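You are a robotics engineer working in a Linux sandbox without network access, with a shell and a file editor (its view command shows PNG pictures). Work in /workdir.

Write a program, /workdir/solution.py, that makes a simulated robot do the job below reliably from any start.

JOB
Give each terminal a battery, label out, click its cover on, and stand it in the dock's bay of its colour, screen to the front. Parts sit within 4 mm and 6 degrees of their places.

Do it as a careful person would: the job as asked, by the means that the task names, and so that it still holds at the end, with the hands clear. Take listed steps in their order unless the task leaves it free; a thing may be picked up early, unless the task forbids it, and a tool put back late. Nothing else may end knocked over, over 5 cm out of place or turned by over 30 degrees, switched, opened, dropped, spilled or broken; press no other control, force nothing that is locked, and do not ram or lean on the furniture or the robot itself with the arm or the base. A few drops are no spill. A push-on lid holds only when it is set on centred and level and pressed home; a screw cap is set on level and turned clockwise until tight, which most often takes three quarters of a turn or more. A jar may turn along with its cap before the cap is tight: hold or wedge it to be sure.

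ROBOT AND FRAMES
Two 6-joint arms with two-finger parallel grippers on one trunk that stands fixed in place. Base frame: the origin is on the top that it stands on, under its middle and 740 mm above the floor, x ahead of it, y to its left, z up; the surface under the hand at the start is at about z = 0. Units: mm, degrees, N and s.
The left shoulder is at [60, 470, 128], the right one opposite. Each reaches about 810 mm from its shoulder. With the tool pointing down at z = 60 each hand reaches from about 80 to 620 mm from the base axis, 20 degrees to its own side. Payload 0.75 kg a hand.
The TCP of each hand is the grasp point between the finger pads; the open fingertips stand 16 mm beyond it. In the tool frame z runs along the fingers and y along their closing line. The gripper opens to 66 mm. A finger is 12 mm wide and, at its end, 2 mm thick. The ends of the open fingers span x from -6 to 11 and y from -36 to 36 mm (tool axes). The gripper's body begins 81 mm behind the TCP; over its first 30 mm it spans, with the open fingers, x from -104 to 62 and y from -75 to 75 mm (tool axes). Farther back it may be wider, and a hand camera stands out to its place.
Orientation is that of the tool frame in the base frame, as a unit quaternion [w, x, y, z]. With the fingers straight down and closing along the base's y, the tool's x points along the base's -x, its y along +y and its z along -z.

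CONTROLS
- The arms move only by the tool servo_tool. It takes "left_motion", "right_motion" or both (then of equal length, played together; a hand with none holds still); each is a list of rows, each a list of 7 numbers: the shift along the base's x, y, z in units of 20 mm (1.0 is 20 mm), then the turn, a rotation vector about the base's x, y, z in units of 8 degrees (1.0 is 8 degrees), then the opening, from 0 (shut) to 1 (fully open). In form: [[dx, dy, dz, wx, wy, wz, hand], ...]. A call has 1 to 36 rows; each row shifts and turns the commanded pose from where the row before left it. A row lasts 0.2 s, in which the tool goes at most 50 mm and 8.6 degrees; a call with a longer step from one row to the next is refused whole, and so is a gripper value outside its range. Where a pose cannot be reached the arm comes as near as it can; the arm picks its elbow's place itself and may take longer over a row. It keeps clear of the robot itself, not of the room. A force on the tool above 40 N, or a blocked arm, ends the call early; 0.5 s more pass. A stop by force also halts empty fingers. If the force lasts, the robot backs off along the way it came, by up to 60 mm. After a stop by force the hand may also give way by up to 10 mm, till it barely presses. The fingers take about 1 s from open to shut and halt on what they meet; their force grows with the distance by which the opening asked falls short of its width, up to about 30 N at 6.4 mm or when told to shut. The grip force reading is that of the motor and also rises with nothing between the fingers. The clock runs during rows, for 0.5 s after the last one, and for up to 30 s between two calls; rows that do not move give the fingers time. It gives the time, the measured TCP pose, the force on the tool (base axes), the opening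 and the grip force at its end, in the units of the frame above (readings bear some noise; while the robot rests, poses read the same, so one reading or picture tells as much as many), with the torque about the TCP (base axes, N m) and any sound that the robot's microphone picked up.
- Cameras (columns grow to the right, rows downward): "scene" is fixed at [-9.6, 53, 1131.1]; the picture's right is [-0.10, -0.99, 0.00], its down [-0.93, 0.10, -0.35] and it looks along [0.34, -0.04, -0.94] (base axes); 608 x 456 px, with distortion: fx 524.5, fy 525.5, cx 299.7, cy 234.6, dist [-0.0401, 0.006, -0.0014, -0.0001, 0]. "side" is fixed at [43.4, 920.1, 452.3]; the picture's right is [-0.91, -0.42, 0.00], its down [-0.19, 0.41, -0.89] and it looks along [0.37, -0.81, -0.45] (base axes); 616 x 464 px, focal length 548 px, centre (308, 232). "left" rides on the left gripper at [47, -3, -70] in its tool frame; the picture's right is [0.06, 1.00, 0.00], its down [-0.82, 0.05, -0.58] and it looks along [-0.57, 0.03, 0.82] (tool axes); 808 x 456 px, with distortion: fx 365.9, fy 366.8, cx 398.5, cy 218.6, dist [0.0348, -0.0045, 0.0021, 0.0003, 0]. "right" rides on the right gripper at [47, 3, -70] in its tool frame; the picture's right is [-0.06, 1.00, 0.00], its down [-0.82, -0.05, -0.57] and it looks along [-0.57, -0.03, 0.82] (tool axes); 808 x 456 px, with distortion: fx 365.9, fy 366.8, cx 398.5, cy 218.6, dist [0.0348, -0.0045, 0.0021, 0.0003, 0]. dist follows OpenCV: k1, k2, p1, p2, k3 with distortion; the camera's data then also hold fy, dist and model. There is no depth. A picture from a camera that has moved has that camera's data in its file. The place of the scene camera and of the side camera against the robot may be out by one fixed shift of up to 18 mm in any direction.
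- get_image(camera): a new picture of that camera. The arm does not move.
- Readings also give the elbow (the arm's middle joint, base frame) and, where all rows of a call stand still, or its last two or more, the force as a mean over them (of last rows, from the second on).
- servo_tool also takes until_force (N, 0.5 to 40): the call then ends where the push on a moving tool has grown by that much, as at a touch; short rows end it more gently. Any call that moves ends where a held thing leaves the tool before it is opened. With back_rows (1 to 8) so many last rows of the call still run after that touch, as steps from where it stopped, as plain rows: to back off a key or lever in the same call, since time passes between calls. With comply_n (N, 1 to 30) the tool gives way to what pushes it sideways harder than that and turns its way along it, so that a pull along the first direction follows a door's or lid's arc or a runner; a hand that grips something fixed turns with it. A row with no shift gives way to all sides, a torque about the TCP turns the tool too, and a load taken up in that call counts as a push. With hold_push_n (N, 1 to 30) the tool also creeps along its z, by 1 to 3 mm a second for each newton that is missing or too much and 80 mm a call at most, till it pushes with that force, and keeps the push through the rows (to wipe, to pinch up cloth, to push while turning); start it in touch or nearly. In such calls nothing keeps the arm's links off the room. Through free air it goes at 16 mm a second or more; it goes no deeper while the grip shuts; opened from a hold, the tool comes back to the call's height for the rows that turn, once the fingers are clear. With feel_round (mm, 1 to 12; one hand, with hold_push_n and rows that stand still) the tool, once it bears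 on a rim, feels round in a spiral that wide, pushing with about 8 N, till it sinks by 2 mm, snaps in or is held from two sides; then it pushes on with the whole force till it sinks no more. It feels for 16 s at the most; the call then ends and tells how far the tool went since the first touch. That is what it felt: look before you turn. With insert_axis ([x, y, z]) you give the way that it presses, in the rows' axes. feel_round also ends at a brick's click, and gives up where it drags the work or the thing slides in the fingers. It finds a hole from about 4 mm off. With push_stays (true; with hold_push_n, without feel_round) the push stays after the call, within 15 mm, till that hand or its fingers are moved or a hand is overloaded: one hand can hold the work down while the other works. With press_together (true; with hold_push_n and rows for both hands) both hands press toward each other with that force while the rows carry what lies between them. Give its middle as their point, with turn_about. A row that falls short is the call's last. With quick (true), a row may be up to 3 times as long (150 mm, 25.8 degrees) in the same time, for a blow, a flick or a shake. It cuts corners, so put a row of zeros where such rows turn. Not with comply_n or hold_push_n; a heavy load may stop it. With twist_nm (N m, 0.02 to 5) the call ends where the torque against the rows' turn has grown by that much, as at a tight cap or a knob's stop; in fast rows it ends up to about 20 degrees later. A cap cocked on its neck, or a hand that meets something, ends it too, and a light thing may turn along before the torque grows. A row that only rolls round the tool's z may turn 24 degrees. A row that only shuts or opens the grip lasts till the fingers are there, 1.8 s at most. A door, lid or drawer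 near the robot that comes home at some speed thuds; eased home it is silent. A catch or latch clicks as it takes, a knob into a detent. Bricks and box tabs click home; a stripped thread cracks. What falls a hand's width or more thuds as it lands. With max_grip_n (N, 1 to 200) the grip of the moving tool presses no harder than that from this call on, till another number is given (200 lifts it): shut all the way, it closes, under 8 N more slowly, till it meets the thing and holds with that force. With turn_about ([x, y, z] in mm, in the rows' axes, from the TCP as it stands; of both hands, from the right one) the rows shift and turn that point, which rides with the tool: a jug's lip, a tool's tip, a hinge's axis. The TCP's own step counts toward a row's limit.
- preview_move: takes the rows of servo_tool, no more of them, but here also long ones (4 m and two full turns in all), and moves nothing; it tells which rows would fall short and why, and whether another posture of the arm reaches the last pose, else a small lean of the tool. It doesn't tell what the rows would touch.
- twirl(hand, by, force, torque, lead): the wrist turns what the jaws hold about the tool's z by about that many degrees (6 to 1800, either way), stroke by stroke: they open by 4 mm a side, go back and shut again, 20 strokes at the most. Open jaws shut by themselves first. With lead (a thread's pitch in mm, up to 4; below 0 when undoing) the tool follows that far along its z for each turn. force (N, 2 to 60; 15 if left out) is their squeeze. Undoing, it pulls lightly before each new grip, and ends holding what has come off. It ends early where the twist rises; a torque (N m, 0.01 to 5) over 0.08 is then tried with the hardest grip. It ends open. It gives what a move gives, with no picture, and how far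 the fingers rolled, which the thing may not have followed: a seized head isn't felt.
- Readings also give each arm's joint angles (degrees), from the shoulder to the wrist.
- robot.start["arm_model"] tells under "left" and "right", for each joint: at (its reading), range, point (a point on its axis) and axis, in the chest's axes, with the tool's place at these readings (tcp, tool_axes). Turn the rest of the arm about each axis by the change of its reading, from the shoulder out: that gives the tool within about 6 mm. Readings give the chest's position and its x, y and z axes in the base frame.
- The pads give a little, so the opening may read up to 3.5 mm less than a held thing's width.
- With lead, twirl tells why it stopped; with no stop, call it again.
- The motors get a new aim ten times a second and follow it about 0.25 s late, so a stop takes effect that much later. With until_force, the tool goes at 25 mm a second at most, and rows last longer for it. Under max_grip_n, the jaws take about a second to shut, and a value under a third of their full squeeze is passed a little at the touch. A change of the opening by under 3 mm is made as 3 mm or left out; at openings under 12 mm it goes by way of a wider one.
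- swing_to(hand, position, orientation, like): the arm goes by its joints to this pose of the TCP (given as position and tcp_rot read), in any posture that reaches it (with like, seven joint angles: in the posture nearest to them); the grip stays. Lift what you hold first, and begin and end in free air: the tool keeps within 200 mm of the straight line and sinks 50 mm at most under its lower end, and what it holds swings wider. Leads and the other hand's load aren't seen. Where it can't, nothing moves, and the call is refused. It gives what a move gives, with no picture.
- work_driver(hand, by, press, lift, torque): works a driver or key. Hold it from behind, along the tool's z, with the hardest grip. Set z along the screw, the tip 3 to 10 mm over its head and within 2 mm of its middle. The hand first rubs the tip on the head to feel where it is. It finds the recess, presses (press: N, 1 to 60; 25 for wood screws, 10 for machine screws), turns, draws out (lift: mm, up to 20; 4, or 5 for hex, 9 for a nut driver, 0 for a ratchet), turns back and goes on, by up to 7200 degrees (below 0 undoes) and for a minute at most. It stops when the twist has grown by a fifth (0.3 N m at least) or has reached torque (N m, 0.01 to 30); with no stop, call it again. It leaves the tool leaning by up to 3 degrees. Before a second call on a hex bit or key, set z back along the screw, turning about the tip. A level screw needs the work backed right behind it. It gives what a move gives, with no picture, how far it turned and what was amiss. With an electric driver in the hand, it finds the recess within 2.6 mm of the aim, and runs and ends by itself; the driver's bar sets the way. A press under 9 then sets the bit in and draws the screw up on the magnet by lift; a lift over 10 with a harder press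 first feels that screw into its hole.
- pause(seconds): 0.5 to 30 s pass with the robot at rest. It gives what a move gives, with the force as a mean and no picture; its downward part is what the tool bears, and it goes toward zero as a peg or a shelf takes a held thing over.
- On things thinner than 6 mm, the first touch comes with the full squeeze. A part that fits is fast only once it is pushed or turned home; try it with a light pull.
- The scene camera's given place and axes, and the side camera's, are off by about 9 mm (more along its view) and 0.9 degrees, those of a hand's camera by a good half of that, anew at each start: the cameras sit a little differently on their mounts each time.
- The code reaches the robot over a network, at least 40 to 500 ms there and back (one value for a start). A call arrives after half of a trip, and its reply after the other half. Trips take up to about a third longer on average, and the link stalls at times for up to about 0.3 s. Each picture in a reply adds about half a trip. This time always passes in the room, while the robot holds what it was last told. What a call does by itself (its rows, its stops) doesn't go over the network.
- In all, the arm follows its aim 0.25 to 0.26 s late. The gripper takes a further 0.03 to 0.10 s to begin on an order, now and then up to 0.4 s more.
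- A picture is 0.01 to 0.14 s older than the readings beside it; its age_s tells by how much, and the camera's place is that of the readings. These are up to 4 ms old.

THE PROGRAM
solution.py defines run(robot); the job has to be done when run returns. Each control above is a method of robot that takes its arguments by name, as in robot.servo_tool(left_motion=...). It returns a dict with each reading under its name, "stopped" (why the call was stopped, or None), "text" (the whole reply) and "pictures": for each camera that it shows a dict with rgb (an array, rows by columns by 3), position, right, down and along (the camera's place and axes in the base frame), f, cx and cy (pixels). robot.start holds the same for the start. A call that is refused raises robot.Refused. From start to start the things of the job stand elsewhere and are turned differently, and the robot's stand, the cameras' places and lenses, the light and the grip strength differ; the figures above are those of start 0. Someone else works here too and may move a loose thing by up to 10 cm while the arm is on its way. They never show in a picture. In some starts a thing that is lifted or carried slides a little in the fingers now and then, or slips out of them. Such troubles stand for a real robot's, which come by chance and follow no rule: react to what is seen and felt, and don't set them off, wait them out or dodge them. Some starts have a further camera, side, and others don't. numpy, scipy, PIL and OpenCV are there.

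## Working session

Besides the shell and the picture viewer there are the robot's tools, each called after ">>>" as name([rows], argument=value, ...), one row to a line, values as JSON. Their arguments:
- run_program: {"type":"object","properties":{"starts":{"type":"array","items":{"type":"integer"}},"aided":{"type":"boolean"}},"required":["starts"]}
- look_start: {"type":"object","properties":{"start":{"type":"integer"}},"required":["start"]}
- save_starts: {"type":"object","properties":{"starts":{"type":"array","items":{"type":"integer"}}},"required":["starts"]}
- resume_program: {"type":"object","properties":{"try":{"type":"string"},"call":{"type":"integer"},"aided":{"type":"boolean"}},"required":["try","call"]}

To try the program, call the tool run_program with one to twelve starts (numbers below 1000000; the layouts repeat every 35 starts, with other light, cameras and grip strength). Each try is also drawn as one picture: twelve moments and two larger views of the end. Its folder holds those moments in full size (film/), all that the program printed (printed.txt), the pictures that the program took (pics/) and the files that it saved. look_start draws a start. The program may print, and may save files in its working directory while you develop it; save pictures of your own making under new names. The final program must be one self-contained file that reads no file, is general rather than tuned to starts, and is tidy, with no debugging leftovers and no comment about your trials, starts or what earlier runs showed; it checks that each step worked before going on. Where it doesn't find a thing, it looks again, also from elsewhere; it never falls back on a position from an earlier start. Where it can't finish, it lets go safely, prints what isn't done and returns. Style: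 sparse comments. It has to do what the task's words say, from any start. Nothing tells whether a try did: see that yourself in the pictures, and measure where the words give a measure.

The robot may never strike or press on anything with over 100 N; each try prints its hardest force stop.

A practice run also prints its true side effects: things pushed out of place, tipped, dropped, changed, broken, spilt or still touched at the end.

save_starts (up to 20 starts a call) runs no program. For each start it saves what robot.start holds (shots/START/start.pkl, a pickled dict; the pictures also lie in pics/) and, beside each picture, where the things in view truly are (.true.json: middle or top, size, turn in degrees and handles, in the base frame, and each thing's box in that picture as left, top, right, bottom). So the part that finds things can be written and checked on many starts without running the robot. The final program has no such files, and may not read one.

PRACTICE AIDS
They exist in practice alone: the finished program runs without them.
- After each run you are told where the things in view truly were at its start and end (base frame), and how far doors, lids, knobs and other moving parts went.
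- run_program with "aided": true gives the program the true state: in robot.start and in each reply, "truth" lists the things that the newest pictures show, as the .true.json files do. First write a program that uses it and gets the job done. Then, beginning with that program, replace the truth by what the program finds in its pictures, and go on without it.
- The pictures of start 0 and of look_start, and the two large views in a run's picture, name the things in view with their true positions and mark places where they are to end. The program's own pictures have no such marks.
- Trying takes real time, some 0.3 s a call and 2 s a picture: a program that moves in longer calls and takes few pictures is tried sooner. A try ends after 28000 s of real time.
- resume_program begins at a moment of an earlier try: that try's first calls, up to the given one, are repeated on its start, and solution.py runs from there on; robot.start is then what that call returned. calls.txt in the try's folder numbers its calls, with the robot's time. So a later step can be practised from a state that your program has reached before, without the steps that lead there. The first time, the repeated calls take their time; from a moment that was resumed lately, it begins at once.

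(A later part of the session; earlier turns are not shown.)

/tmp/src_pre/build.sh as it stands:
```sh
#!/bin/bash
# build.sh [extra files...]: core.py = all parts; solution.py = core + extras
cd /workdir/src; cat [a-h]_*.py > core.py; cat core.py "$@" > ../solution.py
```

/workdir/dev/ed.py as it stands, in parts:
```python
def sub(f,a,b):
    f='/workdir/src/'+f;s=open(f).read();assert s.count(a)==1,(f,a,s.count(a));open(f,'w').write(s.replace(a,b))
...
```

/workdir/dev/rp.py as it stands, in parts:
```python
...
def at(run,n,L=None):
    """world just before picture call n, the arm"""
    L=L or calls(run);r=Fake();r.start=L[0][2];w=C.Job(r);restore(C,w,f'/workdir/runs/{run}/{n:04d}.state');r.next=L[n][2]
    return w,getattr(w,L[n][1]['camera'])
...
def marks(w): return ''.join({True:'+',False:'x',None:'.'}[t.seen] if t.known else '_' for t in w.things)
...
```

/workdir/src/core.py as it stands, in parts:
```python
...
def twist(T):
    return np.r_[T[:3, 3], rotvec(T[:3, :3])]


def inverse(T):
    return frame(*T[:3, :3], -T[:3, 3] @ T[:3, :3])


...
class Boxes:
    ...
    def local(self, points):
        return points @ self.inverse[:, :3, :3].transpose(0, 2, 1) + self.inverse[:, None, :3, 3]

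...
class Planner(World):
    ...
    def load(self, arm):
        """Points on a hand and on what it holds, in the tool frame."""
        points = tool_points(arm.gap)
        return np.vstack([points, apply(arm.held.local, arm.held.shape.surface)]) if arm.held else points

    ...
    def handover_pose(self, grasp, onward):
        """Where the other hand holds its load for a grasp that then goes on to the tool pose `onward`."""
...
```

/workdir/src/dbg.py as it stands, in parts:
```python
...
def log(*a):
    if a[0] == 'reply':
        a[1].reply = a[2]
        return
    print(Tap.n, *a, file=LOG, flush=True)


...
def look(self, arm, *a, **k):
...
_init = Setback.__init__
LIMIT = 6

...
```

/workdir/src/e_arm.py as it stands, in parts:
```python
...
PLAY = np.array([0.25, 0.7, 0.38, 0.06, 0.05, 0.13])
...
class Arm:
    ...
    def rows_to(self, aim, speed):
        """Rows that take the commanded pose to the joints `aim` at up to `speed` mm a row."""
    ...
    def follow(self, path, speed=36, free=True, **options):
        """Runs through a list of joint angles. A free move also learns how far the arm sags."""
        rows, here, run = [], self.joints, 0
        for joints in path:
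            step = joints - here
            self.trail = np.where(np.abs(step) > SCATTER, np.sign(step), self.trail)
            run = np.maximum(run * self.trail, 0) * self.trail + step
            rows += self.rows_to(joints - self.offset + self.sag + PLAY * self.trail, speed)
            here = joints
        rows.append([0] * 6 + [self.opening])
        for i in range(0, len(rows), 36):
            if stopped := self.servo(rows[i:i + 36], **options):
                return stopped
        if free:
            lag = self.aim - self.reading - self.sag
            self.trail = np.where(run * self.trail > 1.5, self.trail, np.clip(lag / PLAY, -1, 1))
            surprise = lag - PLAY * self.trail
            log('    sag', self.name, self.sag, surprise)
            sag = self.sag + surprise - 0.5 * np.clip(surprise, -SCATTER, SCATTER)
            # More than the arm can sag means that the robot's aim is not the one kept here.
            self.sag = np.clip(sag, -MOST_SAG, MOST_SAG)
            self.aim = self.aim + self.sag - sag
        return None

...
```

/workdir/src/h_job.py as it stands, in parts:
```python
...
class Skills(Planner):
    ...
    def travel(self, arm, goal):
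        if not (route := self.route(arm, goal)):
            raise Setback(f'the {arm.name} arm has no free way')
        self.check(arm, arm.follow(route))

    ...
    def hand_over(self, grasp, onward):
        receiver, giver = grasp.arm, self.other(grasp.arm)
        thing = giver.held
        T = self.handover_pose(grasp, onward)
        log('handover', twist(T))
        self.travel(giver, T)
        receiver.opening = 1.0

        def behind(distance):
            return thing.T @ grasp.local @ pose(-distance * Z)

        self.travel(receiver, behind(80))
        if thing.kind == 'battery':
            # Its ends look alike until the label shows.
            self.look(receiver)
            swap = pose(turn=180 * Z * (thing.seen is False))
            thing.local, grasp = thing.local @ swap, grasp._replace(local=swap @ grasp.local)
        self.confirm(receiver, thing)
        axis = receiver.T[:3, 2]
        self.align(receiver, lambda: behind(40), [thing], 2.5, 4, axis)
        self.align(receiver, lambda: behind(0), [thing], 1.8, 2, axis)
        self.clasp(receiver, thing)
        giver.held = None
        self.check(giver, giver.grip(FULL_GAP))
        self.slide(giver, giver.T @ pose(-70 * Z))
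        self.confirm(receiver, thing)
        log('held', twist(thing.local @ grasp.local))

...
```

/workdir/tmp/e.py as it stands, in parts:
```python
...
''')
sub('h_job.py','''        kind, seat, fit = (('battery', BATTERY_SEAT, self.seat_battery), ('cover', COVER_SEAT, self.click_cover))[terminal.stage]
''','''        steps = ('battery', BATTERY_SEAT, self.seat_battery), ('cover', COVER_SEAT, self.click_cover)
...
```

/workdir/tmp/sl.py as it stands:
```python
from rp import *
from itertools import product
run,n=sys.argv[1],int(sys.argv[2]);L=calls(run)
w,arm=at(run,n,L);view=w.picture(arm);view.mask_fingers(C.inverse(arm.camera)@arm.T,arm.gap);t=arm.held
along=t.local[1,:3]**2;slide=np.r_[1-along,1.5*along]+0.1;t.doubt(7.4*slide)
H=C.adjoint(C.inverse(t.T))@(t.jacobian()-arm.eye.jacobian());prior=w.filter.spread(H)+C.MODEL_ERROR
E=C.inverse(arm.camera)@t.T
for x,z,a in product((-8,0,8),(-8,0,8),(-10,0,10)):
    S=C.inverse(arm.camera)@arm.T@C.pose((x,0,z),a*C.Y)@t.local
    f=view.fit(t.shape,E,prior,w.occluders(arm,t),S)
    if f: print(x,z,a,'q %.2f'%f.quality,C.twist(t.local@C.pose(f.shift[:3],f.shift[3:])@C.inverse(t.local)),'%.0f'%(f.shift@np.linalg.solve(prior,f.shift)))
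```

```bash
cd /workdir; cat > tmp/jd2.py <<'E'
import pickle,numpy as np,sys
sys.path.insert(0,'/workdir/dev')
np.set_printoptions(precision=2,suppress=True,linewidth=220)
R=pickle.load(open('/workdir/tmp/jd.pkl','rb'))
for r in R[:70]:
    run,n,i,da,dq,t0,t1,off,lag=r
    print(run[:3],run[9:],n,'lr'[i],'daim',da,'err',dq-da,'t0',t0.round(1),'off',off[:3])
E
./py tmp/jd2.py | cut -c1-215
```

```text
026 79 69 r daim [-0.01  0.57  0.91 -0.09 -1.41  0.16] err [ 0.05  0.03  0.08  0.06  0.03 -0.13] t0 [ 0.9  1.   1.   0.4 -0.6  0. ] off [0.  0.5 4.9]
026 79 97 r daim [ 0.02  1.94  0.9   0.03 -1.29  0.1 ] err [ 0.09 -1.86  0.35 -0.07 -0.46  0.18] t0 [ 1.  -0.9 -0.1 -1.   0.8  1. ] off [ 0.1 -0.   1.9]
026 79 204 r daim [ 0.08  0.66  1.36 -0.07 -1.37  0.2 ] err [ 0.01 -0.38 -0.46 -0.02 -0.09  0.09] t0 [ 1.   0.9 -1.  -1.   1.   1. ] off [-0.5  0.3  6.9]
026 79 226 r daim [ 0.01  1.87  0.73 -0.02 -1.33 -0.04] err [-0.04 -1.4  -0.18 -0.19  0.06  0.03] t0 [-0.8 -1.   1.  -1.  -1.  -1. ] off [ 0.4 -0.7  1.6]
026 79 308 r daim [ 0.    0.73  0.88  0.03 -1.65 -0.34] err [ 0.08 -0.06  0.01  0.07  0.15  0.4 ] t0 [ 0.9  0.9  1.   1.  -1.  -1. ] off [0.1 0.4 5.7]
026 79 338 r daim [ 0.09  0.82  1.04 -0.04 -1.22  0.11] err [-0.07 -0.54 -0.25 -0.1  -0.07 -0.11] t0 [ 1.   0.7 -0.6 -1.   1.   1. ] off [-0.4 -0.5  1.5]
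026 79 430 r daim [-0.17  0.68  0.82  0.16 -1.38 -0.25] err [ 0.12 -0.29  0.14 -0.02 -0.09  0.23] t0 [-1.   0.9  0.4  1.   1.  -1. ] off [-0.5  0.6  6.1]
026 79 454 r daim [ 0.02  1.94  1.4  -0.   -1.21  0.04] err [-0.01 -1.56 -0.71 -0.04  0.24  0.05] t0 [ 1.  -1.  -1.  -0.8  1.   1. ] off [-0.4 -0.4  1.3]
026 81 65 r daim [-0.07  0.6   0.69  0.07 -1.38 -0.03] err [ 0.09 -0.05  0.07 -0.09  0.05  0.07] t0 [ 0.7  1.   1.   1.  -1.   0.4] off [0.1 0.8 7.3]
026 81 89 r daim [-0.12  0.77  0.77  0.18 -0.88 -0.05] err [ 0.13 -0.19 -0.39 -0.12  0.58 -0.  ] t0 [ 0.2  1.  -0.3  1.   1.   1. ] off [-0.1  0.2  1.9]
026 81 173 r daim [-0.12  0.64  0.72  0.19 -1.41  0.02] err [-0.03 -0.03  0.12  0.08 -0.05  0.02] t0 [-1.   0.9  0.7  1.  -1.   0.9] off [-0.5  0.1  4.4]
026 81 197 r daim [-0.02  0.71  0.66 -0.05 -1.38  0.2 ] err [ 0.05 -0.25 -0.1   0.07  0.18 -0.19] t0 [0.9 0.8 0.9 0.3 1.  1. ] off [ 0.  -0.8  1.7]
026 81 277 r daim [ 0.    2.08  0.82  0.07 -1.51  0.01] err [-0.16 -1.38  0.04  0.08 -0.24 -0.26] t0 [-1.  -1.   1.   1.   0.3 -1. ] off [ 0.2 -0.8  3.5]
026 81 301 r daim [-0.46  1.94  1.    0.22 -1.24 -0.08] err [ 0.43 -1.93 -0.57 -0.12 -0.08  0.05] t0 [ 0.3 -1.   0.3  1.  -0.4 -0.6] off [ 3.  -0.7  6. ]
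026 81 308 r daim [-0.4   0.63  0.68  0.33 -1.43 -0.29] err [ 0.4  -0.06 -0.09 -0.07 -0.04  0.22] t0 [-0.  1.  1.  1. -1. -1.] off [-0.1 -0.8  1.5]
026 81 399 r daim [ 0.06  2.05  1.53 -0.32 -1.5   0.47] err [-0.08 -1.7  -0.47 -0.07 -0.   -0.13] t0 [-0.6 -1.  -1.  -1.  -0.6  1. ] off [-0.6  0.1  5.3]
026 81 427 r daim [ 0.05  1.78  0.84  0.01 -1.4   0.01] err [-0.14 -1.49  0.01  0.19 -0.2  -0.04] t0 [-0.8 -1.   1.  -0.8 -1.   1. ] off [-0.1 -0.9  1.3]
026 82 55 r daim [ 0.04  2.    0.82  0.01 -1.38  0.09] err [ 0.07 -1.64 -0.03  0.08 -0.21 -0.09] t0 [ 1.  -0.9  0.4  1.  -1.  -0.5] off [-0.   0.5  8. ]
026 82 83 r daim [-0.09  0.89  0.67  0.12 -1.33 -0.15] err [ 0.07 -0.4  -0.31 -0.08 -0.13  0.17] t0 [-1.   0.5  0.6  1.  -0.7 -0.3] off [-0.3 -0.3  1.7]
026 82 181 r daim [ 0.07  0.66  1.44 -0.13 -1.69  0.15] err [ 0.05  0.1  -0.82 -0.16  0.1  -0.16] t0 [ 1.   0.5 -0.3 -1.  -1.  -0. ] off [-0.5 -0.1  4. ]
026 82 205 r daim [ 0.04  1.85  1.36 -0.12 -1.56  0.25] err [-0.   -2.06 -0.57 -0.08 -0.16 -0.04] t0 [ 1.  -1.  -0.2 -1.  -1.   1. ] off [ 2.3 -1.1  6.1]
026 82 210 r daim [ 0.05  0.63  1.48 -0.21 -1.22  0.21] err [-0.01 -0.08 -0.83 -0.01  0.09  0.04] t0 [ 0.9  1.  -1.   0.7  1.   1. ] off [-0.3 -0.2  1.7]
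026 82 296 r daim [-0.45  0.63  0.73  0.22 -1.47 -0.19] err [ 0.45 -0.02 -0.09 -0.23 -0.19  0.49] t0 [ 0.5  0.8  1.   1.  -1.  -1. ] off [ 0.5 -0.2  5.7]
026 82 320 r daim [ 0.02  2.    1.39 -0.02 -1.34 -0.04] err [ 0.07 -1.35 -0.93 -0.06 -0.02  0.18] t0 [ 1.  -1.  -1.   0.7 -0.8  0.5] off [-0.2 -0.3  1.2]
026 82 408 r daim [ 0.17  0.74  0.86 -0.46 -1.54  0.17] err [ 0.23  0.05  0.08 -0.32  0.1   0.56] t0 [ 1.   0.9  1.  -1.  -1.   1. ] off [-0.5  0.5  3.8]
026 82 440 r daim [-0.05  1.86  1.21  0.27 -1.34 -0.18] err [-0.01 -1.76 -0.51  0.21  0.25  0.  ] t0 [-1.  -0.6 -0.2  1.   1.  -1. ] off [1.7 0.7 6.1]
026 82 449 r daim [ 0.03  1.76  1.08  0.15 -1.27  0.1 ] err [-0.13 -1.88 -0.63 -0.04  0.04 -0.23] t0 [-0.7 -1.   0.1 -0.2  0.9  0.4] off [ 2.1 -1.8  5.9]
026 82 458 r daim [ 0.03  0.68  1.43  0.   -1.41  0.2 ] err [ 0.06 -0.35 -1.18 -0.12  0.26  0.52] t0 [ 1.   1.  -1.  -0.8 -1.   1. ] off [ 1.9 -0.5  6.1]
026 82 465 r daim [-0.03  0.65  0.7   0.04 -1.35 -0.15] err [ 0.01 -0.07  0.05 -0.06  0.08  0.1 ] t0 [-1.  1.  1. -1.  1. -1.] off [ 0.4 -0.1  1.3]
026 84 75 r daim [ 0.02  2.5   1.6  -0.27 -2.06  0.14] err [-0.05 -1.72  0.1   0.02 -0.34 -0.32] t0 [ 1.  -0.9 -1.  -1.   0.3  0.1] off [-0.5  1.3  1.7]
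026 84 103 r daim [ 0.5   1.97  0.91 -0.12 -1.5   0.24] err [-0.49 -1.6  -0.13 -0.07  0.15  0.12] t0 [-0.7 -1.   0.8 -1.  -1.   1. ] off [-0.1  0.4  2. ]
026 84 195 r daim [ 0.02  0.65  0.92 -0.21 -1.72  0.03] err [-0.01  0.08 -0.    0.06 -0.09 -0.03] t0 [ 1.   0.9  1.  -1.  -1.   1. ] off [-0.1  0.3  5.1]
026 84 233 r daim [ 0.03  1.86  1.48 -0.18 -1.6   0.04] err [-0.04 -1.78 -1.08 -0.09  0.05 -0.26] t0 [ 1.  -0.8 -0.7 -1.  -1.   0.6] off [ 0.2 -2.9  6.5]
026 84 240 r daim [ 0.01  1.78  0.92 -0.04 -1.49 -0.01] err [ 0.04 -1.33  0.05 -0.26 -0.19  0.36] t0 [ 1.  -0.5  0.4 -1.  -0.3  0.8] off [-0.2 -0.   1.7]
026 84 342 r daim [-0.25  2.09  0.85  0.02 -1.38 -0.06] err [ 0.22 -1.54  0.16  0.03 -0.35  0.04] t0 [-0.4 -0.8  0.4  1.   1.   0.2] off [0.3 0.3 6.7]
026 84 366 r daim [ 0.01  0.71  1.42 -0.18 -1.47  0.29] err [-0.05 -0.65 -0.24 -0.03 -0.46 -0.01] t0 [-0.9  0.5 -0.7 -1.  -1.   1. ] off [-0.3 -0.3  1.3]
026 84 458 r daim [ 0.09  0.87  0.76 -0.27 -1.41  0.43] err [-0.05 -0.21  0.18  0.25 -0.04 -0.32] t0 [ 1.   1.   0.8 -1.   0.7  1. ] off [-0.4  0.5  6.3]
026 84 482 r daim [-0.06  1.75  1.43 -0.03 -1.51 -0.15] err [ 0.05 -1.83 -0.86 -0.05  0.15 -0.17] t0 [ 0.3 -1.   0.  -1.  -1.  -1. ] off [ 2.6 -0.6  5.9]
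026 84 489 r daim [-0.02  0.82  0.67 -0.04 -1.28  0.03] err [ 0.05 -0.4   0.19 -0.01 -0.14  0.03] t0 [-0.2  1.   0.4 -1.   1.   1. ] off [ 0.1 -0.6  2. ]
026 85 77 r daim [ 0.01  1.91  1.49  0.06 -1.5  -0.06] err [ 0.04 -1.97 -0.75  0.02 -0.06  0.03] t0 [ 1.  -1.  -0.3  1.  -1.  -0.1] off [ 2.7  0.5 12.1]
026 85 84 r daim [ 0.02  0.6   1.26 -0.04 -1.46  0.19] err [ 0.09 -0.23 -1.29 -0.08  0.4   0.08] t0 [ 0.9  0.9  0.2 -1.  -1.   1. ] off [ 3.   1.8 12.4]
026 85 93 r daim [-0.02  0.62  1.47  0.11 -1.54 -0.17] err [-0.16 -0.5  -0.76  0.15 -0.32 -0.08] t0 [-1.   1.  -0.6  1.  -1.  -1. ] off [ 3.1 -0.6 12. ]
026 85 102 r daim [-0.5   0.63  1.52  0.03 -1.44  0.06] err [ 0.52 -0.2  -0.66 -0.09 -0.04  0.31] t0 [ 0.6  1.  -1.  -0.2 -1.   1. ] off [-0.4  0.7  7.7]
026 85 122 r daim [ 0.21  0.53  0.81 -0.33 -1.38 -0.03] err [-0.01 -0.1  -0.34 -0.09  0.39  0.  ] t0 [ 1.   0.7  1.  -1.  -1.   1. ] off [-0.2 -0.   1.6]
026 87 41 r daim [ 0.68  0.67  0.45 -0.48 -0.83  0.53] err [-0.68 -0.29  0.64  0.5  -0.67 -0.54] t0 [-1.   0.7  1.   1.  -1.  -1. ] off [-0.5 -0.4  3.6]
026 87 67 r daim [ 0.04  0.49  1.52 -0.02 -1.41  0.06] err [ 0.04 -0.62  0.24  0.15 -0.74 -0.12] t0 [ 1.   0.9 -0.6 -1.  -1.   0.6] off [-0.3 -0.7  1.3]
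026 87 163 r daim [-0.01  0.69  1.47  0.07 -1.45  0.03] err [ 0.08 -0.64 -0.14 -0.08 -0.54  0.54] t0 [ 1.   0.9 -0.8  0.1 -1.   1. ] off [-0.1 -0.1  8.2]
026 87 196 r daim [ 0.07  1.89  0.67  0.01 -1.3  -0.2 ] err [-0.15 -1.79  0.31  0.28 -0.23 -0.69] t0 [-0.7 -1.   0.9  1.  -0.6 -1. ] off [-0.3 -0.8  1.6]
026 87 286 r daim [-0.51  1.96  1.32  0.07 -1.25 -0.13] err [ 0.53 -1.93 -1.03  0.15  0.22 -0.03] t0 [ 0.6 -1.  -1.   0.7  1.  -1. ] off [ 2.   0.7 12.1]
026 87 293 r daim [ 0.05  0.62  1.27 -0.13 -1.36 -0.14] err [ 0.06  0.03 -0.59 -0.11  0.31  0.13] t0 [ 1.   0.9  0.  -1.  -1.  -0.7] off [-0.3  0.3  6.8]
026 87 321 r daim [ 0.    1.86  1.44  0.13 -1.6   0.39] err [ 0.05 -1.66 -1.23  0.    0.1  -0.04] t0 [ 1. -1.  0.  1. -1.  1.] off [ 4.  -1.5  6.5]
026 87 328 r daim [-0.    0.82  0.68 -0.17 -1.39  0.05] err [ 0.01 -0.13 -0.31 -0.05  0.49 -0.06] t0 [ 1.   1.   0.9 -1.   1.   1. ] off [ 0.3 -0.4  3.3]
026 87 441 r daim [-0.02  0.9   1.39 -0.28 -1.33  0.26] err [ 0.02 -0.69 -0.43 -0.27 -0.13 -0.21] t0 [-1.   0.5 -1.  -1.   1.  -1. ] off [-0.4 -0.6  7.6]
026 87 467 r daim [ 0.05  0.66  1.38 -0.12 -1.39  0.33] err [-0.04 -0.02 -1.27 -0.16  0.22 -0.3 ] t0 [ 1.   0.8 -1.  -1.  -0.1  1. ] off [-0.  -0.8  1.4]
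026 88 59 r daim [ 0.03  0.78  0.62 -0.02 -1.18  0.1 ] err [-0.06  0.05  0.1  -0.   -0.34  0.02] t0 [ 0.4  1.   1.   1.  -1.   1. ] off [ 0.3 -0.3  5.8]
026 88 85 r daim [ 0.02  0.75  0.78 -0.04 -1.36  0.35] err [ 0.   -0.04 -0.11 -0.01  0.17  0.14] t0 [ 1.   1.   0.9 -0.6 -1.   1. ] off [-0.3 -0.9  1.9]
026 88 180 r daim [ 0.02  0.84  1.54  0.11 -1.67  0.08] err [ 0.   -0.47 -0.43 -0.13 -0.18 -0.05] t0 [-0.9  0.9 -1.   1.   1.  -0.8] off [-0.5 -0.4  5. ]
026 88 222 r daim [ 0.14  0.61  0.66 -0.18 -1.25  0.31] err [-0.13  0.01 -0.24  0.19  0.19 -0.33] t0 [ 1.   0.9  0.8 -1.  -1.   1. ] off [ 0.  -0.5  1.4]
026 88 326 r daim [ 0.03  0.64  1.39 -0.07 -1.36 -0.  ] err [-0.01 -0.56 -1.06  0.01  0.09  0.  ] t0 [ 1.   0.9 -1.  -1.   0.  -1. ] off [ 2.7 -0.6 12. ]
026 88 333 r daim [ 0.18  2.    0.66 -0.52 -1.26  0.43] err [ 0.04 -1.49  0.07 -0.34  0.27  0.15] t0 [ 1. -1.  1. -1.  1.  1.] off [-0.6 -0.4  6.5]
026 88 355 r daim [-0.    1.9   0.67  0.05 -1.28  0.12] err [ 0.07 -1.43 -0.22 -0.1  -0.11  0.02] t0 [ 0.9 -1.   0.8  1.  -1.   1. ] off [ 0.5 -0.8  1.4]
026 88 441 r daim [ 0.05  1.82  0.74 -0.14 -1.3   0.32] err [ 0.01 -1.46  0.36  0.13 -0.15 -0.32] t0 [ 1.  -1.   1.  -0.2 -1.   0.5] off [-0.6  0.6  5.4]
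026 88 469 r daim [ 0.07  1.99  1.46  0.01 -1.41  0.15] err [-0.05 -1.83 -0.08 -0.02 -0.43 -0.12] t0 [ 0.1 -1.  -0.8  0.5 -1.   1. ] off [-0.  -0.7  1.4]
026 89 69 r daim [ 0.09  0.75  1.2  -0.18 -1.15 -0.  ] err [ 0.14 -0.06 -0.2  -0.24  0.39 -0.01] t0 [ 1.  1. -1. -1.  1. -1.] off [-0.6 -1.1  2.1]
026 89 107 r daim [ 0.    1.95  0.87  0.06 -1.42  0.21] err [-0.   -1.8  -0.52 -0.06  0.18 -0.16] t0 [ 1.  -1.   0.8 -1.  -0.3 -1. ] off [2.2 2.  6. ]
026 89 112 r daim [-0.14  1.95  0.77  0.35 -1.28 -0.34] err [-0.13 -1.43 -0.11  0.06  0.11 -0.03] t0 [-1.  -0.6  0.7  1.   1.  -1. ] off [ 0.2 -0.3  3.2]
026 89 207 r daim [ 0.    0.62  0.86  0.05 -1.63 -0.34] err [ 0.05  0.12 -0.39 -0.06  0.16  0.38] t0 [ 0.9  0.9  1.   1.  -1.  -1. ] off [0.6 0.3 7.9]
026 89 239 r daim [-0.54  1.92  1.26  0.09 -1.52 -0.32] err [ 0.41 -1.42 -0.35  0.35  0.07 -0.07] t0 [ 0.8 -0.9 -0.1  1.   0.8 -0.9] off [-0.3 -0.7  1.4]
026 89 337 r daim [ 0.01  0.95  1.34 -0.07 -1.28  0.21] err [-0.01 -0.82 -1.12  0.09  0.1  -0.19] t0 [ 1.   0.5 -1.  -1.   1.   1. ] off [ 2.8 -0.5 11.8]
026 89 344 r daim [-0.03  2.01  0.71  0.06 -1.22 -0.06] err [ 0.05 -1.42 -0.06  0.05  0.3   0.1 ] t0 [ 0.5 -0.9  0.3  1.   1.  -0.2] off [-0.6  0.3  6.3]
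```

```bash
cd /workdir; ./py - <<'E'
import sys;sys.path.insert(0,'dev')
from ed import *
sub('e_arm.py','''            run = np.maximum(run * self.trail, 0) * self.trail + step
            rows += self.rows_to(joints - self.offset + self.sag + PLAY * self.trail, speed)
''','''            run = np.maximum(run * self.trail, 0) * self.trail + step
            lead = self.sag + PLAY * self.trail - self.offset
            # Joints that turn back take up their play first, or the tool would swerve.
            rows = (rows or self.rows_to(here + lead, 15)) + self.rows_to(joints + lead, speed)
''')
sub('h_job.py','''        T = self.handover_pose(grasp, onward)
        log('handover', twist(T))
        self.travel(giver, T)
''','''        self.travel(giver, self.handover_pose(grasp, onward))
        log('handover', twist(giver.T))
''')
E
sed -i 's/^LIMIT = 6/LIMIT = 14/' src/dbg.py; src/build.sh dbg.py; cat dev/dry.py | head -30; ./py tmp/sl.py 033_start128 126 | head -1; cat > tmp/sl2.py <<'E'
from rp import *
w,arm=at('033_start128',126);l=arm.held.local.copy();w.look(arm);print(marks(w),C.twist(arm.held.local@C.inverse(l)))
E
./py tmp/sl2.py
```

```text
"""dry run of the planner from a world state: no pictures, perfect arms"""
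from rp import *
from core import *
import core
class Dry:
    def __init__(s,start): s.start=start;s.rows=0
def dry(w,verbose=False):
    core.log=(lambda *a:print('   ',*a) if a[0] in('pick','put','handover','drag') else None) if verbose else lambda *a:None
    st=dict(rows=0,minroom=99,picks=0)
    def follow(arm,path,speed=36,free=True,**k):
        for q in path:
            if arm.margin(q)<-2: print('   LIMIT',arm.name,q)
        arm.reading=arm.reading+path[-1]-arm.joints;arm.correct(0)
    def grip(arm,gap,**k):
        arm.gap=gap;arm.opening=gap/66
        if gap==0: st['picks']+=1;arm.gap=min((t for t in w.things if t is not w.dock),key=lambda t:t.shape.body.distance(apply(inverse(t.T)@arm.T,[(3,0,14)]))[0]).shape.surface[:,0].max()*2
    def look(arm,survey=False):
        arm.gap=arm.gap if arm.held else arm.opening*66
        for t in w.things: t.seen=True
    for a in w.arms:
        a.follow=follow.__get__(a);a.grip=grip.__get__(a);a.wipe=lambda *a:None;a.push=(lambda s,*k:setattr(s,'clicks',s.clicks+1)).__get__(a);a.reply={'heard':'snap','left_contact_force':0,'right_contact_force':0}
    w.shows_inside=lambda v,a,t:t.upturned;w.look=look;w.find_lost=lambda:[setattr(t,'known',True) for t in w.things];w.survey=lambda:None
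    t=time.process_time();w.work();print('picks',st['picks'],'cpu %.0f'%(time.process_time()-t))
def surveyed(run):
    L=calls(run);lg=open(f'/workdir/runs/{run}/log.txt').read().split('\n')
    n=[int(l.split()[0]) for l in lg if ' look ' in l];p=[int(l.split()[0]) for l in lg if ' pick ' in l]
    n=max(k for k in n if not p or k<=p[0]);w,arm=at(run,n,L);w.look(arm,True);return w
if __name__=='__main__':
    for run in sys.argv[1:]:
        if run=='-v': continue
-8 -8 -10 q 1.00 [-11.9  -0.1   4.8   0.1   1.4   0.3] 3
+..+....... [-11.9  -0.1   4.8   0.1   1.4   0.3]
```

>>> run_program(starts=[133,1058,1073,1043,1051,1029,124,126,85,120,121,122])

```text
start 133: the program ran to its end; ended at 912 s after 529 calls; force stops 0; side effects: none; picture: runs/041_start133/film.png
truly, at the start (base frame, mm): red terminal middle [267.0, 289.0, 11.0], turned 85.0 degrees; battery pack middle [190.0, 32.0, 9.0], turned 98.0 degrees; yellow terminal middle [286.0, 560.0, 11.0], turned 104.0 degrees; battery pack middle [262.0, -249.0, 9.0], turned -86.0 degrees; green terminal middle [347.0, 141.0, 11.0], turned 80.0 degrees; battery pack middle [287.0, -50.0, 9.0], turned -26.0 degrees; blue terminal middle [388.0, 422.0, 11.0], turned -178.0 degrees; battery pack middle [166.0, -124.0, 9.0], turned -79.0 degrees; battery cover middle [390.0, -11.0, 6.0], turned 97.0 degrees; battery cover middle [332.0, -147.0, 6.0], turned -27.0 degrees; battery cover middle [445.0, -249.0, 6.0], turned 24.0 degrees; battery cover middle [409.0, -410.0, 6.0], turned 128.0 degrees; terminal leaflet middle [621.0, 386.0, 133.0], turned -86.0 degrees
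truly, at the end (base frame, mm): red terminal middle [495.0, 173.0, 92.0], turned 90.0 degrees; battery pack middle [503.0, 173.0, 103.0], turned 90.0 degrees; yellow terminal middle [495.0, 83.0, 92.0], turned 90.0 degrees; battery pack middle [505.0, 84.0, 103.0], turned 90.0 degrees; green terminal middle [495.0, -8.0, 92.0], turned 90.0 degrees; battery pack middle [503.0, -8.0, 103.0], turned 90.0 degrees; blue terminal middle [494.0, -96.0, 92.0], turned 90.0 degrees; battery pack middle [504.0, -96.0, 103.0], turned 90.0 degrees; battery cover middle [512.0, -8.0, 104.0], turned 90.0 degrees; battery cover middle [512.0, 172.0, 104.0], turned -90.0 degrees; battery cover middle [511.0, -96.0, 104.0], turned 90.0 degrees; battery cover middle [511.0, 83.0, 104.0], turned 90.0 degrees; terminal leaflet middle [621.0, 386.0, 133.0], turned -86.0 degrees
calls 529 wall 1741 cpu 103

start 1058: the program ran to its end; ended at 808 s after 530 calls; force stops 0; side effects: none; picture: runs/041_start1058/film.png
truly, at the start (base frame, mm): red terminal middle [330.0, 238.0, 11.0], turned 91.0 degrees; battery pack middle [191.0, 138.0, 9.0], turned 48.0 degrees; yellow terminal middle [416.0, 447.0, 11.0], turned -67.0 degrees; battery pack middle [256.0, -347.0, 9.0], turned -175.0 degrees; green terminal middle [365.0, 55.0, 11.0], turned 45.0 degrees; battery pack middle [322.0, -137.0, 9.0], turned -95.0 degrees; blue terminal middle [400.0, 332.0, 11.0], turned -96.0 degrees; battery pack middle [539.0, -294.0, 9.0], turned -79.0 degrees; battery cover middle [406.0, -85.0, 6.0], turned -11.0 degrees; battery cover middle [411.0, -230.0, 6.0], turned -108.0 degrees; battery cover middle [290.0, -256.0, 6.0], turned -93.0 degrees; battery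 cover middle [375.0, -365.0, 6.0], turned -43.0 degrees; terminal leaflet middle [630.0, 354.0, 133.0], turned -89.0 degrees
truly, at the end (base frame, mm): red terminal middle [494.0, 123.0, 92.0], turned 90.0 degrees; battery pack middle [506.0, -148.0, 103.0], turned 90.0 degrees; yellow terminal middle [495.0, 34.0, 92.0], turned 90.0 degrees; battery pack middle [502.0, 34.0, 103.0], turned 90.0 degrees; green terminal middle [494.0, -58.0, 92.0], turned 90.0 degrees; battery pack middle [502.0, -58.0, 103.0], turned 90.0 degrees; blue terminal middle [496.0, -147.0, 92.0], turned 90.0 degrees; battery pack middle [502.0, 122.0, 103.0], turned 90.0 degrees; battery cover middle [511.0, -58.0, 104.0], turned -90.0 degrees; battery cover middle [511.0, 123.0, 104.0], turned -90.0 degrees; battery cover middle [512.0, -147.0, 104.0], turned -90.0 degrees; battery cover middle [511.0, 34.0, 104.0], turned -90.0 degrees; terminal leaflet middle [630.0, 354.0, 133.0], turned -89.0 degrees
the right arm was stopped
the blue terminal is not where it was
calls 530 wall 1588 cpu 102

start 1073: the program ran to its end; ended at 758 s after 474 calls; force stops 0; side effects: none; picture: runs/041_start1073/film.png
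truly, at the start (base frame, mm): red terminal middle [312.0, 162.0, 11.0], turned 176.0 degrees; battery pack middle [290.0, -46.0, 9.0], turned 101.0 degrees; yellow terminal middle [389.0, 425.0, 11.0], turned 128.0 degrees; battery pack middle [284.0, -418.0, 9.0], turned 105.0 degrees; green terminal middle [390.0, -5.0, 11.0], turned 2.0 degrees; battery pack middle [269.0, -289.0, 9.0], turned -27.0 degrees; blue terminal middle [296.0, 293.0, 11.0], turned 99.0 degrees; battery pack middle [198.0, -201.0, 9.0], turned -79.0 degrees; battery cover middle [334.0, -142.0, 6.0], turned -75.0 degrees; battery cover middle [410.0, -257.0, 6.0], turned -104.0 degrees; battery cover middle [522.0, -382.0, 6.0], turned -69.0 degrees; battery cover middle [462.0, -520.0, 6.0], turned -145.0 degrees; terminal leaflet middle [633.0, 275.0, 133.0], turned -89.0 degrees
truly, at the end (base frame, mm): red terminal middle [495.0, 72.0, 92.0], turned 90.0 degrees; battery pack middle [502.0, -108.0, 103.0], turned 90.0 degrees; yellow terminal middle [495.0, -16.0, 92.0], turned 90.0 degrees; battery pack middle [502.0, -16.0, 103.0], turned 90.0 degrees; green terminal middle [495.0, -108.0, 92.0], turned 90.0 degrees; battery pack middle [502.0, 72.0, 103.0], turned 90.0 degrees; blue terminal middle [495.0, -196.0, 92.0], turned 90.0 degrees; battery pack middle [506.0, -197.0, 103.0], turned 90.0 degrees; battery cover middle [511.0, -108.0, 104.0], turned -90.0 degrees; battery cover middle [512.0, 72.0, 104.0], turned -90.0 degrees; battery cover middle [512.0, -196.0, 104.0], turned -90.0 degrees; battery cover middle [511.0, -16.0, 104.0], turned -90.0 degrees; terminal leaflet middle [633.0, 275.0, 133.0], turned -89.0 degrees; steel roller middle [455.0, 725.0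, 24.0], turned -90.0 degrees
calls 474 wall 1520 cpu 85

start 1043: the program ran to its end; ended at 1044 s after 538 calls; force stops 0; side effects: none; picture: runs/041_start1043/film.png
truly, at the start (base frame, mm): red terminal middle [267.0, 289.0, 11.0], turned 85.0 degrees; battery pack middle [190.0, 32.0, 9.0], turned 98.0 degrees; yellow terminal middle [286.0, 560.0, 11.0], turned 104.0 degrees; battery pack middle [262.0, -249.0, 9.0], turned -86.0 degrees; green terminal middle [347.0, 141.0, 11.0], turned 80.0 degrees; battery pack middle [287.0, -49.0, 9.0], turned -26.0 degrees; blue terminal middle [387.0, 423.0, 11.0], turned -178.0 degrees; battery pack middle [166.0, -124.0, 9.0], turned -79.0 degrees; battery cover middle [390.0, -10.0, 6.0], turned 97.0 degrees; battery cover middle [332.0, -146.0, 6.0], turned -27.0 degrees; battery cover middle [445.0, -249.0, 6.0], turned 24.0 degrees; battery cover middle [410.0, -410.0, 6.0], turned 128.0 degrees; terminal leaflet middle [621.0, 387.0, 133.0], turned -86.0 degrees
truly, at the end (base frame, mm): red terminal middle [495.0, 173.0, 92.0], turned 90.0 degrees; battery pack middle [503.0, 173.0, 103.0], turned 90.0 degrees; yellow terminal middle [496.0, 83.0, 92.0], turned 90.0 degrees; battery pack middle [506.0, 83.0, 103.0], turned 90.0 degrees; green terminal middle [495.0, -7.0, 92.0], turned 91.0 degrees; battery pack middle [502.0, -6.0, 103.0], turned 91.0 degrees; blue terminal middle [495.0, -97.0, 92.0], turned 90.0 degrees; battery cover middle [512.0, -7.0, 104.0], turned 91.0 degrees; battery cover middle [512.0, 173.0, 104.0], turned -90.0 degrees; battery cover middle [512.0, -97.0, 104.0], turned 90.0 degrees; battery cover middle [512.0, 83.0, 104.0], turned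 90.0 degrees; terminal leaflet middle [621.0, 387.0, 133.0], turned -86.0 degrees
calls 538 wall 1813 cpu 103

start 1051: the program ran to its end; ended at 895 s after 513 calls; force stops 0; side effects: none; picture: runs/041_start1051/film.png
truly, at the start (base frame, mm): red terminal middle [338.0, 243.0, 11.0], turned 93.0 degrees; battery pack middle [356.0, 86.0, 9.0], turned 83.0 degrees; yellow terminal middle [349.0, 487.0, 11.0], turned -79.0 degrees; battery pack middle [247.0, -459.0, 9.0], turned -42.0 degrees; green terminal middle [238.0, 51.0, 11.0], turned 91.0 degrees; battery pack middle [230.0, -363.0, 9.0], turned 78.0 degrees; blue terminal middle [369.0, 333.0, 11.0], turned 86.0 degrees; battery pack middle [124.0, -106.0, 9.0], turned 80.0 degrees; battery cover middle [334.0, -74.0, 6.0], turned 180.0 degrees; battery cover middle [321.0, -162.0, 6.0], turned -116.0 degrees; battery cover middle [351.0, -292.0, 6.0], turned -122.0 degrees; battery cover middle [497.0, -478.0, 6.0], turned 31.0 degrees; terminal leaflet middle [639.0, 316.0, 133.0], turned -90.0 degrees
truly, at the end (base frame, mm): red terminal middle [495.0, 124.0, 92.0], turned 90.0 degrees; battery pack middle [502.0, -56.0, 103.0], turned 91.0 degrees; yellow terminal middle [495.0, 34.0, 92.0], turned 90.0 degrees; battery pack middle [502.0, 33.0, 103.0], turned 90.0 degrees; green terminal middle [495.0, -57.0, 92.0], turned 91.0 degrees; battery pack middle [505.0, -146.0, 103.0], turned 90.0 degrees; blue terminal middle [495.0, -146.0, 92.0], turned 90.0 degrees; battery pack middle [502.0, 124.0, 103.0], turned 90.0 degrees; battery cover middle [511.0, -56.0, 104.0], turned -89.0 degrees; battery cover middle [511.0, 124.0, 104.0], turned -90.0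 degrees; battery cover middle [511.0, -146.0, 104.0], turned -90.0 degrees; battery cover middle [511.0, 34.0, 104.0], turned 90.0 degrees; terminal leaflet middle [639.0, 316.0, 133.0], turned -90.0 degrees
the left arm was stopped
calls 513 wall 1703 cpu 95

start 1029: the program ran to its end; ended at 809 s after 544 calls; force stops 0; side effects: none; picture: runs/041_start1029/film.png
truly, at the start (base frame, mm): red terminal middle [319.0, 291.0, 11.0], turned 81.0 degrees; battery pack middle [314.0, -8.0, 9.0], turned 91.0 degrees; yellow terminal middle [430.0, 505.0, 11.0], turned 8.0 degrees; battery pack middle [342.0, 78.0, 9.0], turned 137.0 degrees; green terminal middle [286.0, 193.0, 11.0], turned 81.0 degrees; battery pack middle [208.0, -308.0, 9.0], turned 5.0 degrees; blue terminal middle [285.0, 405.0, 11.0], turned 112.0 degrees; battery pack middle [279.0, -484.0, 9.0], turned 136.0 degrees; battery cover middle [290.0, -87.0, 6.0], turned -62.0 degrees; battery cover middle [397.0, -99.0, 6.0], turned -93.0 degrees; battery cover middle [478.0, -204.0, 6.0], turned -90.0 degrees; battery cover middle [514.0, -326.0, 6.0], turned -45.0 degrees; terminal leaflet middle [635.0, 411.0, 133.0], turned -89.0 degrees
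truly, at the end (base frame, mm): red terminal middle [495.0, 173.0, 92.0], turned 90.0 degrees; battery pack middle [502.0, 172.0, 103.0], turned 90.0 degrees; yellow terminal middle [495.0, 83.0, 92.0], turned 90.0 degrees; battery pack middle [502.0, -8.0, 103.0], turned 90.0 degrees; green terminal middle [494.0, -8.0, 92.0], turned 90.0 degrees; battery pack middle [505.0, -97.0, 103.0], turned 90.0 degrees; blue terminal middle [495.0, -97.0, 92.0], turned 89.0 degrees; battery pack middle [505.0, 84.0, 103.0], turned 90.0 degrees; battery cover middle [511.0, 173.0, 104.0], turned -90.0 degrees; battery cover middle [511.0, -8.0, 104.0], turned -90.0 degrees; battery cover middle [511.0, -97.0, 104.0], turned -91.0 degrees; battery cover middle [512.0, 83.0, 104.0], turned -90.0 degrees; terminal leaflet middle [635.0, 411.0, 133.0], turned -89.0 degrees
the left arm was stopped
the left arm was stopped
calls 544 wall 1677 cpu 101

start 124: the program ran to its end; ended at 706 s after 508 calls; force stops 0; side effects: none; picture: runs/041_start124/film.png
truly, at the start (base frame, mm): red terminal middle [339.0, 231.0, 11.0], turned 93.0 degrees; battery pack middle [379.0, -33.0, 9.0], turned 2.0 degrees; yellow terminal middle [335.0, 474.0, 11.0], turned -67.0 degrees; battery pack middle [296.0, 5.0, 9.0], turned 66.0 degrees; green terminal middle [355.0, 99.0, 11.0], turned 82.0 degrees; battery pack middle [224.0, -250.0, 9.0], turned 135.0 degrees; blue terminal middle [387.0, 375.0, 11.0], turned 89.0 degrees; battery pack middle [233.0, -164.0, 9.0], turned -167.0 degrees; battery cover middle [355.0, -144.0, 6.0], turned -109.0 degrees; battery cover middle [413.0, -266.0, 6.0], turned -79.0 degrees; battery cover middle [497.0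, -367.0, 6.0], turned -83.0 degrees; battery cover middle [341.0, -426.0, 6.0], turned 141.0 degrees; terminal leaflet middle [631.0, 337.0, 133.0], turned -89.0 degrees
truly, at the end (base frame, mm): red terminal middle [494.0, 124.0, 92.0], turned 90.0 degrees; battery pack middle [502.0, -57.0, 103.0], turned 89.0 degrees; yellow terminal middle [495.0, 34.0, 92.0], turned 90.0 degrees; battery pack middle [502.0, 124.0, 103.0], turned 90.0 degrees; green terminal middle [494.0, -57.0, 92.0], turned 90.0 degrees; battery pack middle [502.0, 34.0, 103.0], turned 90.0 degrees; blue terminal middle [494.0, -148.0, 92.0], turned 90.0 degrees; battery pack middle [505.0, -148.0, 103.0], turned 90.0 degrees; battery cover middle [511.0, -57.0, 104.0], turned -90.0 degrees; battery cover middle [511.0, 124.0, 104.0], turned -90.0 degrees; battery cover middle [511.0, -148.0, 104.0], turned -90.0 degrees; battery cover middle [511.0, 34.0, 104.0], turned 90.0 degrees; terminal leaflet middle [631.0, 337.0, 133.0], turned -89.0 degrees
calls 508 wall 1468 cpu 89

start 126: the program ran to its end; ended at 819 s after 490 calls; force stops 0; side effects: none; picture: runs/041_start126/film.png
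truly, at the start (base frame, mm): red terminal middle [330.0, 288.0, 11.0], turned 91.0 degrees; battery pack middle [260.0, 65.0, 9.0], turned 101.0 degrees; yellow terminal middle [398.0, 537.0, 11.0], turned -177.0 degrees; battery pack middle [347.0, 70.0, 9.0], turned 55.0 degrees; green terminal middle [325.0, 191.0, 11.0], turned -64.0 degrees; battery pack middle [254.0, -69.0, 9.0], turned -60.0 degrees; blue terminal middle [423.0, 404.0, 11.0], turned 88.0 degrees; battery pack middle [248.0, -454.0, 9.0], turned 153.0 degrees; battery cover middle [358.0, -87.0, 6.0], turned -165.0 degrees; battery cover middle [296.0, -176.0, 6.0], turned -94.0 degrees; battery cover middle [360.0, -271.0, 6.0], turned -66.0 degrees; battery cover middle [515.0, -292.0, 6.0], turned -59.0 degrees; terminal leaflet middle [629.0, 408.0, 133.0], turned -90.0 degrees
truly, at the end (base frame, mm): red terminal middle [495.0, 173.0, 92.0], turned 90.0 degrees; battery pack middle [503.0, 173.0, 103.0], turned 90.0 degrees; yellow terminal middle [495.0, 83.0, 92.0], turned 90.0 degrees; battery pack middle [502.0, -7.0, 103.0], turned 90.0 degrees; green terminal middle [494.0, -8.0, 92.0], turned 90.0 degrees; battery pack middle [504.0, -98.0, 103.0], turned 90.0 degrees; blue terminal middle [494.0, -98.0, 92.0], turned 90.0 degrees; battery pack middle [505.0, 84.0, 103.0], turned 90.0 degrees; battery cover middle [511.0, -8.0, 104.0], turned -90.0 degrees; battery cover middle [512.0, 173.0, 104.0], turned -90.0 degrees; battery cover middle [511.0, 83.0, 104.0], turned -90.0 degrees; battery cover middle [511.0, -98.0, 104.0], turned -90.0 degrees; terminal leaflet middle [629.0, 408.0, 133.0], turned -90.0 degrees
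calls 490 wall 1528 cpu 90

start 85: the program ran to its end; ended at 728 s after 495 calls; force stops 0; side effects: none; picture: runs/041_start85/film.png
truly, at the start (base frame, mm): red terminal middle [254.0, 191.0, 11.0], turned 73.0 degrees; battery pack middle [204.0, -60.0, 9.0], turned 149.0 degrees; yellow terminal middle [312.0, 458.0, 11.0], turned 129.0 degrees; battery pack middle [275.0, -263.0, 9.0], turned 30.0 degrees; green terminal middle [374.0, -35.0, 11.0], turned -85.0 degrees; battery pack middle [237.0, -173.0, 9.0], turned -131.0 degrees; blue terminal middle [426.0, 223.0, 11.0], turned 118.0 degrees; battery pack middle [465.0, -544.0, 9.0], turned -67.0 degrees; battery cover middle [401.0, -151.0, 6.0], turned -16.0 degrees; battery cover middle [482.0, -262.0, 6.0], turned -98.0 degrees; battery cover middle [495.0, -350.0, 6.0], turned -102.0 degrees; battery cover middle [348.0, -424.0, 6.0], turned -128.0 degrees; terminal leaflet middle [629.0, 358.0, 133.0], turned -90.0 degrees
truly, at the end (base frame, mm): red terminal middle [495.0, 124.0, 92.0], turned 90.0 degrees; battery pack middle [502.0, -58.0, 103.0], turned 90.0 degrees; yellow terminal middle [495.0, 33.0, 92.0], turned 90.0 degrees; battery pack middle [505.0, -148.0, 103.0], turned 90.0 degrees; green terminal middle [495.0, -58.0, 92.0], turned 90.0 degrees; battery pack middle [502.0, 123.0, 103.0], turned 90.0 degrees; blue terminal middle [495.0, -148.0, 92.0], turned 90.0 degrees; battery cover middle [511.0, -58.0, 104.0], turned 90.0 degrees; battery cover middle [511.0, 124.0, 104.0], turned -90.0 degrees; battery cover middle [511.0, -148.0, 104.0], turned -90.0 degrees; battery cover middle [511.0, 33.0, 104.0], turned -90.0 degrees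; terminal leaflet middle [629.0, 358.0, 133.0], turned -90.0 degrees
calls 495 wall 1476 cpu 88

start 120: the program ran to its end; ended at 877 s after 528 calls; force stops 0; side effects: none; picture: runs/041_start120/film.png
truly, at the start (base frame, mm): red terminal middle [254.0, 191.0, 11.0], turned 73.0 degrees; battery pack middle [204.0, -60.0, 9.0], turned 149.0 degrees; yellow terminal middle [312.0, 458.0, 11.0], turned 129.0 degrees; battery pack middle [275.0, -263.0, 9.0], turned 30.0 degrees; green terminal middle [374.0, -35.0, 11.0], turned -85.0 degrees; battery pack middle [237.0, -173.0, 9.0], turned -131.0 degrees; blue terminal middle [426.0, 223.0, 11.0], turned 118.0 degrees; battery pack middle [465.0, -544.0, 9.0], turned -67.0 degrees; battery cover middle [401.0, -151.0, 6.0], turned -16.0 degrees; battery cover middle [482.0, -262.0, 6.0], turned -98.0 degrees; battery cover middle [495.0, -350.0, 6.0], turned -102.0 degrees; battery cover middle [348.0, -424.0, 6.0], turned -128.0 degrees; terminal leaflet middle [629.0, 358.0, 133.0], turned -90.0 degrees
truly, at the end (base frame, mm): red terminal middle [495.0, 124.0, 92.0], turned 90.0 degrees; battery pack middle [504.0, -57.0, 103.0], turned 91.0 degrees; yellow terminal middle [495.0, 32.0, 92.0], turned 90.0 degrees; battery pack middle [505.0, -148.0, 103.0], turned 90.0 degrees; green terminal middle [496.0, -57.0, 92.0], turned 90.0 degrees; battery pack middle [502.0, 124.0, 103.0], turned 90.0 degrees; blue terminal middle [495.0, -148.0, 92.0], turned 90.0 degrees; battery pack middle [503.0, 32.0, 103.0], turned 90.0 degrees; battery cover middle [512.0, -57.0, 104.0], turned 90.0 degrees; battery cover middle [511.0, 124.0, 104.0], turned -90.0 degrees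; battery cover middle [511.0, -148.0, 104.0], turned -90.0 degrees; battery cover middle [512.0, 32.0, 104.0], turned -90.0 degrees; terminal leaflet middle [629.0, 358.0, 133.0], turned -90.0 degrees
calls 528 wall 1651 cpu 89

start 121: the program ran to its end; ended at 850 s after 501 calls; force stops 0; side effects: none; picture: runs/041_start121/film.png
truly, at the start (base frame, mm): red terminal middle [263.0, 173.0, 11.0], turned 87.0 degrees; battery pack middle [138.0, -297.0, 9.0], turned -18.0 degrees; yellow terminal middle [341.0, 441.0, 11.0], turned 132.0 degrees; battery pack middle [306.0, -109.0, 9.0], turned 97.0 degrees; green terminal middle [256.0, 35.0, 11.0], turned 120.0 degrees; battery pack middle [549.0, -479.0, 9.0], turned -120.0 degrees; blue terminal middle [281.0, 282.0, 11.0], turned -79.0 degrees; battery pack middle [189.0, -574.0, 9.0], turned -72.0 degrees; battery cover middle [345.0, -214.0, 6.0], turned -97.0 degrees; battery cover middle [250.0, -264.0, 6.0], turned -97.0 degrees; battery cover middle [437.0, -404.0, 6.0], turned -71.0 degrees; battery cover middle [264.0, -376.0, 6.0], turned -168.0 degrees; terminal leaflet middle [582.0, 261.0, 133.0], turned -87.0 degrees
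truly, at the end (base frame, mm): red terminal middle [445.0, 73.0, 92.0], turned 90.0 degrees; battery pack middle [453.0, 73.0, 103.0], turned 90.0 degrees; yellow terminal middle [445.0, -16.0, 92.0], turned 90.0 degrees; battery pack middle [453.0, -107.0, 103.0], turned 90.0 degrees; green terminal middle [445.0, -107.0, 92.0], turned 90.0 degrees; battery pack middle [455.0, -196.0, 103.0], turned 90.0 degrees; blue terminal middle [445.0, -196.0, 92.0], turned 90.0 degrees; battery pack middle [452.0, -16.0, 103.0], turned 90.0 degrees; battery cover middle [462.0, -107.0, 104.0], turned -90.0 degrees; battery cover middle [462.0, 73.0, 104.0], turned -90.0 degrees; battery cover middle [461.0, -16.0, 104.0], turned -90.0 degrees; battery cover middle [461.0, -196.0, 104.0], turned -90.0 degrees; terminal leaflet middle [582.0, 261.0, 133.0], turned -87.0 degrees; steel roller middle [405.0, 725.0, 24.0], turned -90.0 degrees
the cover is not where it was
calls 501 wall 1588 cpu 97

start 122: the program ran to its end; ended at 906 s after 479 calls; force stops 0; side effects: none; picture: runs/041_start122/film.png
truly, at the start (base frame, mm): red terminal middle [250.0, 185.0, 11.0], turned 102.0 degrees; battery pack middle [283.0, -353.0, 9.0], turned 8.0 degrees; yellow terminal middle [287.0, 444.0, 11.0], turned 132.0 degrees; battery pack middle [590.0, -447.0, 9.0], turned 42.0 degrees; green terminal middle [304.0, 0.0, 11.0], turned 35.0 degrees; battery pack middle [278.0, -167.0, 9.0], turned -128.0 degrees; blue terminal middle [413.0, 227.0, 11.0], turned 93.0 degrees; battery pack middle [248.0, -485.0, 9.0], turned -73.0 degrees; battery cover middle [501.0, -317.0, 6.0], turned -24.0 degrees; battery cover middle [383.0, -257.0,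 6.0], turned -56.0 degrees; battery cover middle [500.0, -468.0, 6.0], turned 106.0 degrees; battery cover middle [319.0, -593.0, 6.0], turned 14.0 degrees; terminal leaflet middle [638.0, 266.0, 133.0], turned -89.0 degrees
truly, at the end (base frame, mm): red terminal middle [495.0, 74.0, 92.0], turned 90.0 degrees; battery pack middle [502.0, 73.0, 103.0], turned 90.0 degrees; yellow terminal middle [495.0, -16.0, 92.0], turned 90.0 degrees; battery pack middle [505.0, -196.0, 103.0], turned 91.0 degrees; green terminal middle [495.0, -108.0, 92.0], turned 90.0 degrees; battery pack middle [502.0, -107.0, 103.0], turned 90.0 degrees; blue terminal middle [495.0, -197.0, 92.0], turned 90.0 degrees; battery pack middle [502.0, -16.0, 103.0], turned 90.0 degrees; battery cover middle [512.0, 73.0, 104.0], turned -90.0 degrees; battery cover middle [512.0, -108.0, 104.0], turned -90.0 degrees; battery cover middle [511.0, -197.0, 104.0], turned 90.0 degrees; battery cover middle [511.0, -16.0, 104.0], turned 90.0 degrees; terminal leaflet middle [638.0, 266.0, 133.0], turned -89.0 degrees; steel roller middle [455.0, 725.0, 24.0], turned -90.0 degrees
the cover has moved
calls 479 wall 1588 cpu 92
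```

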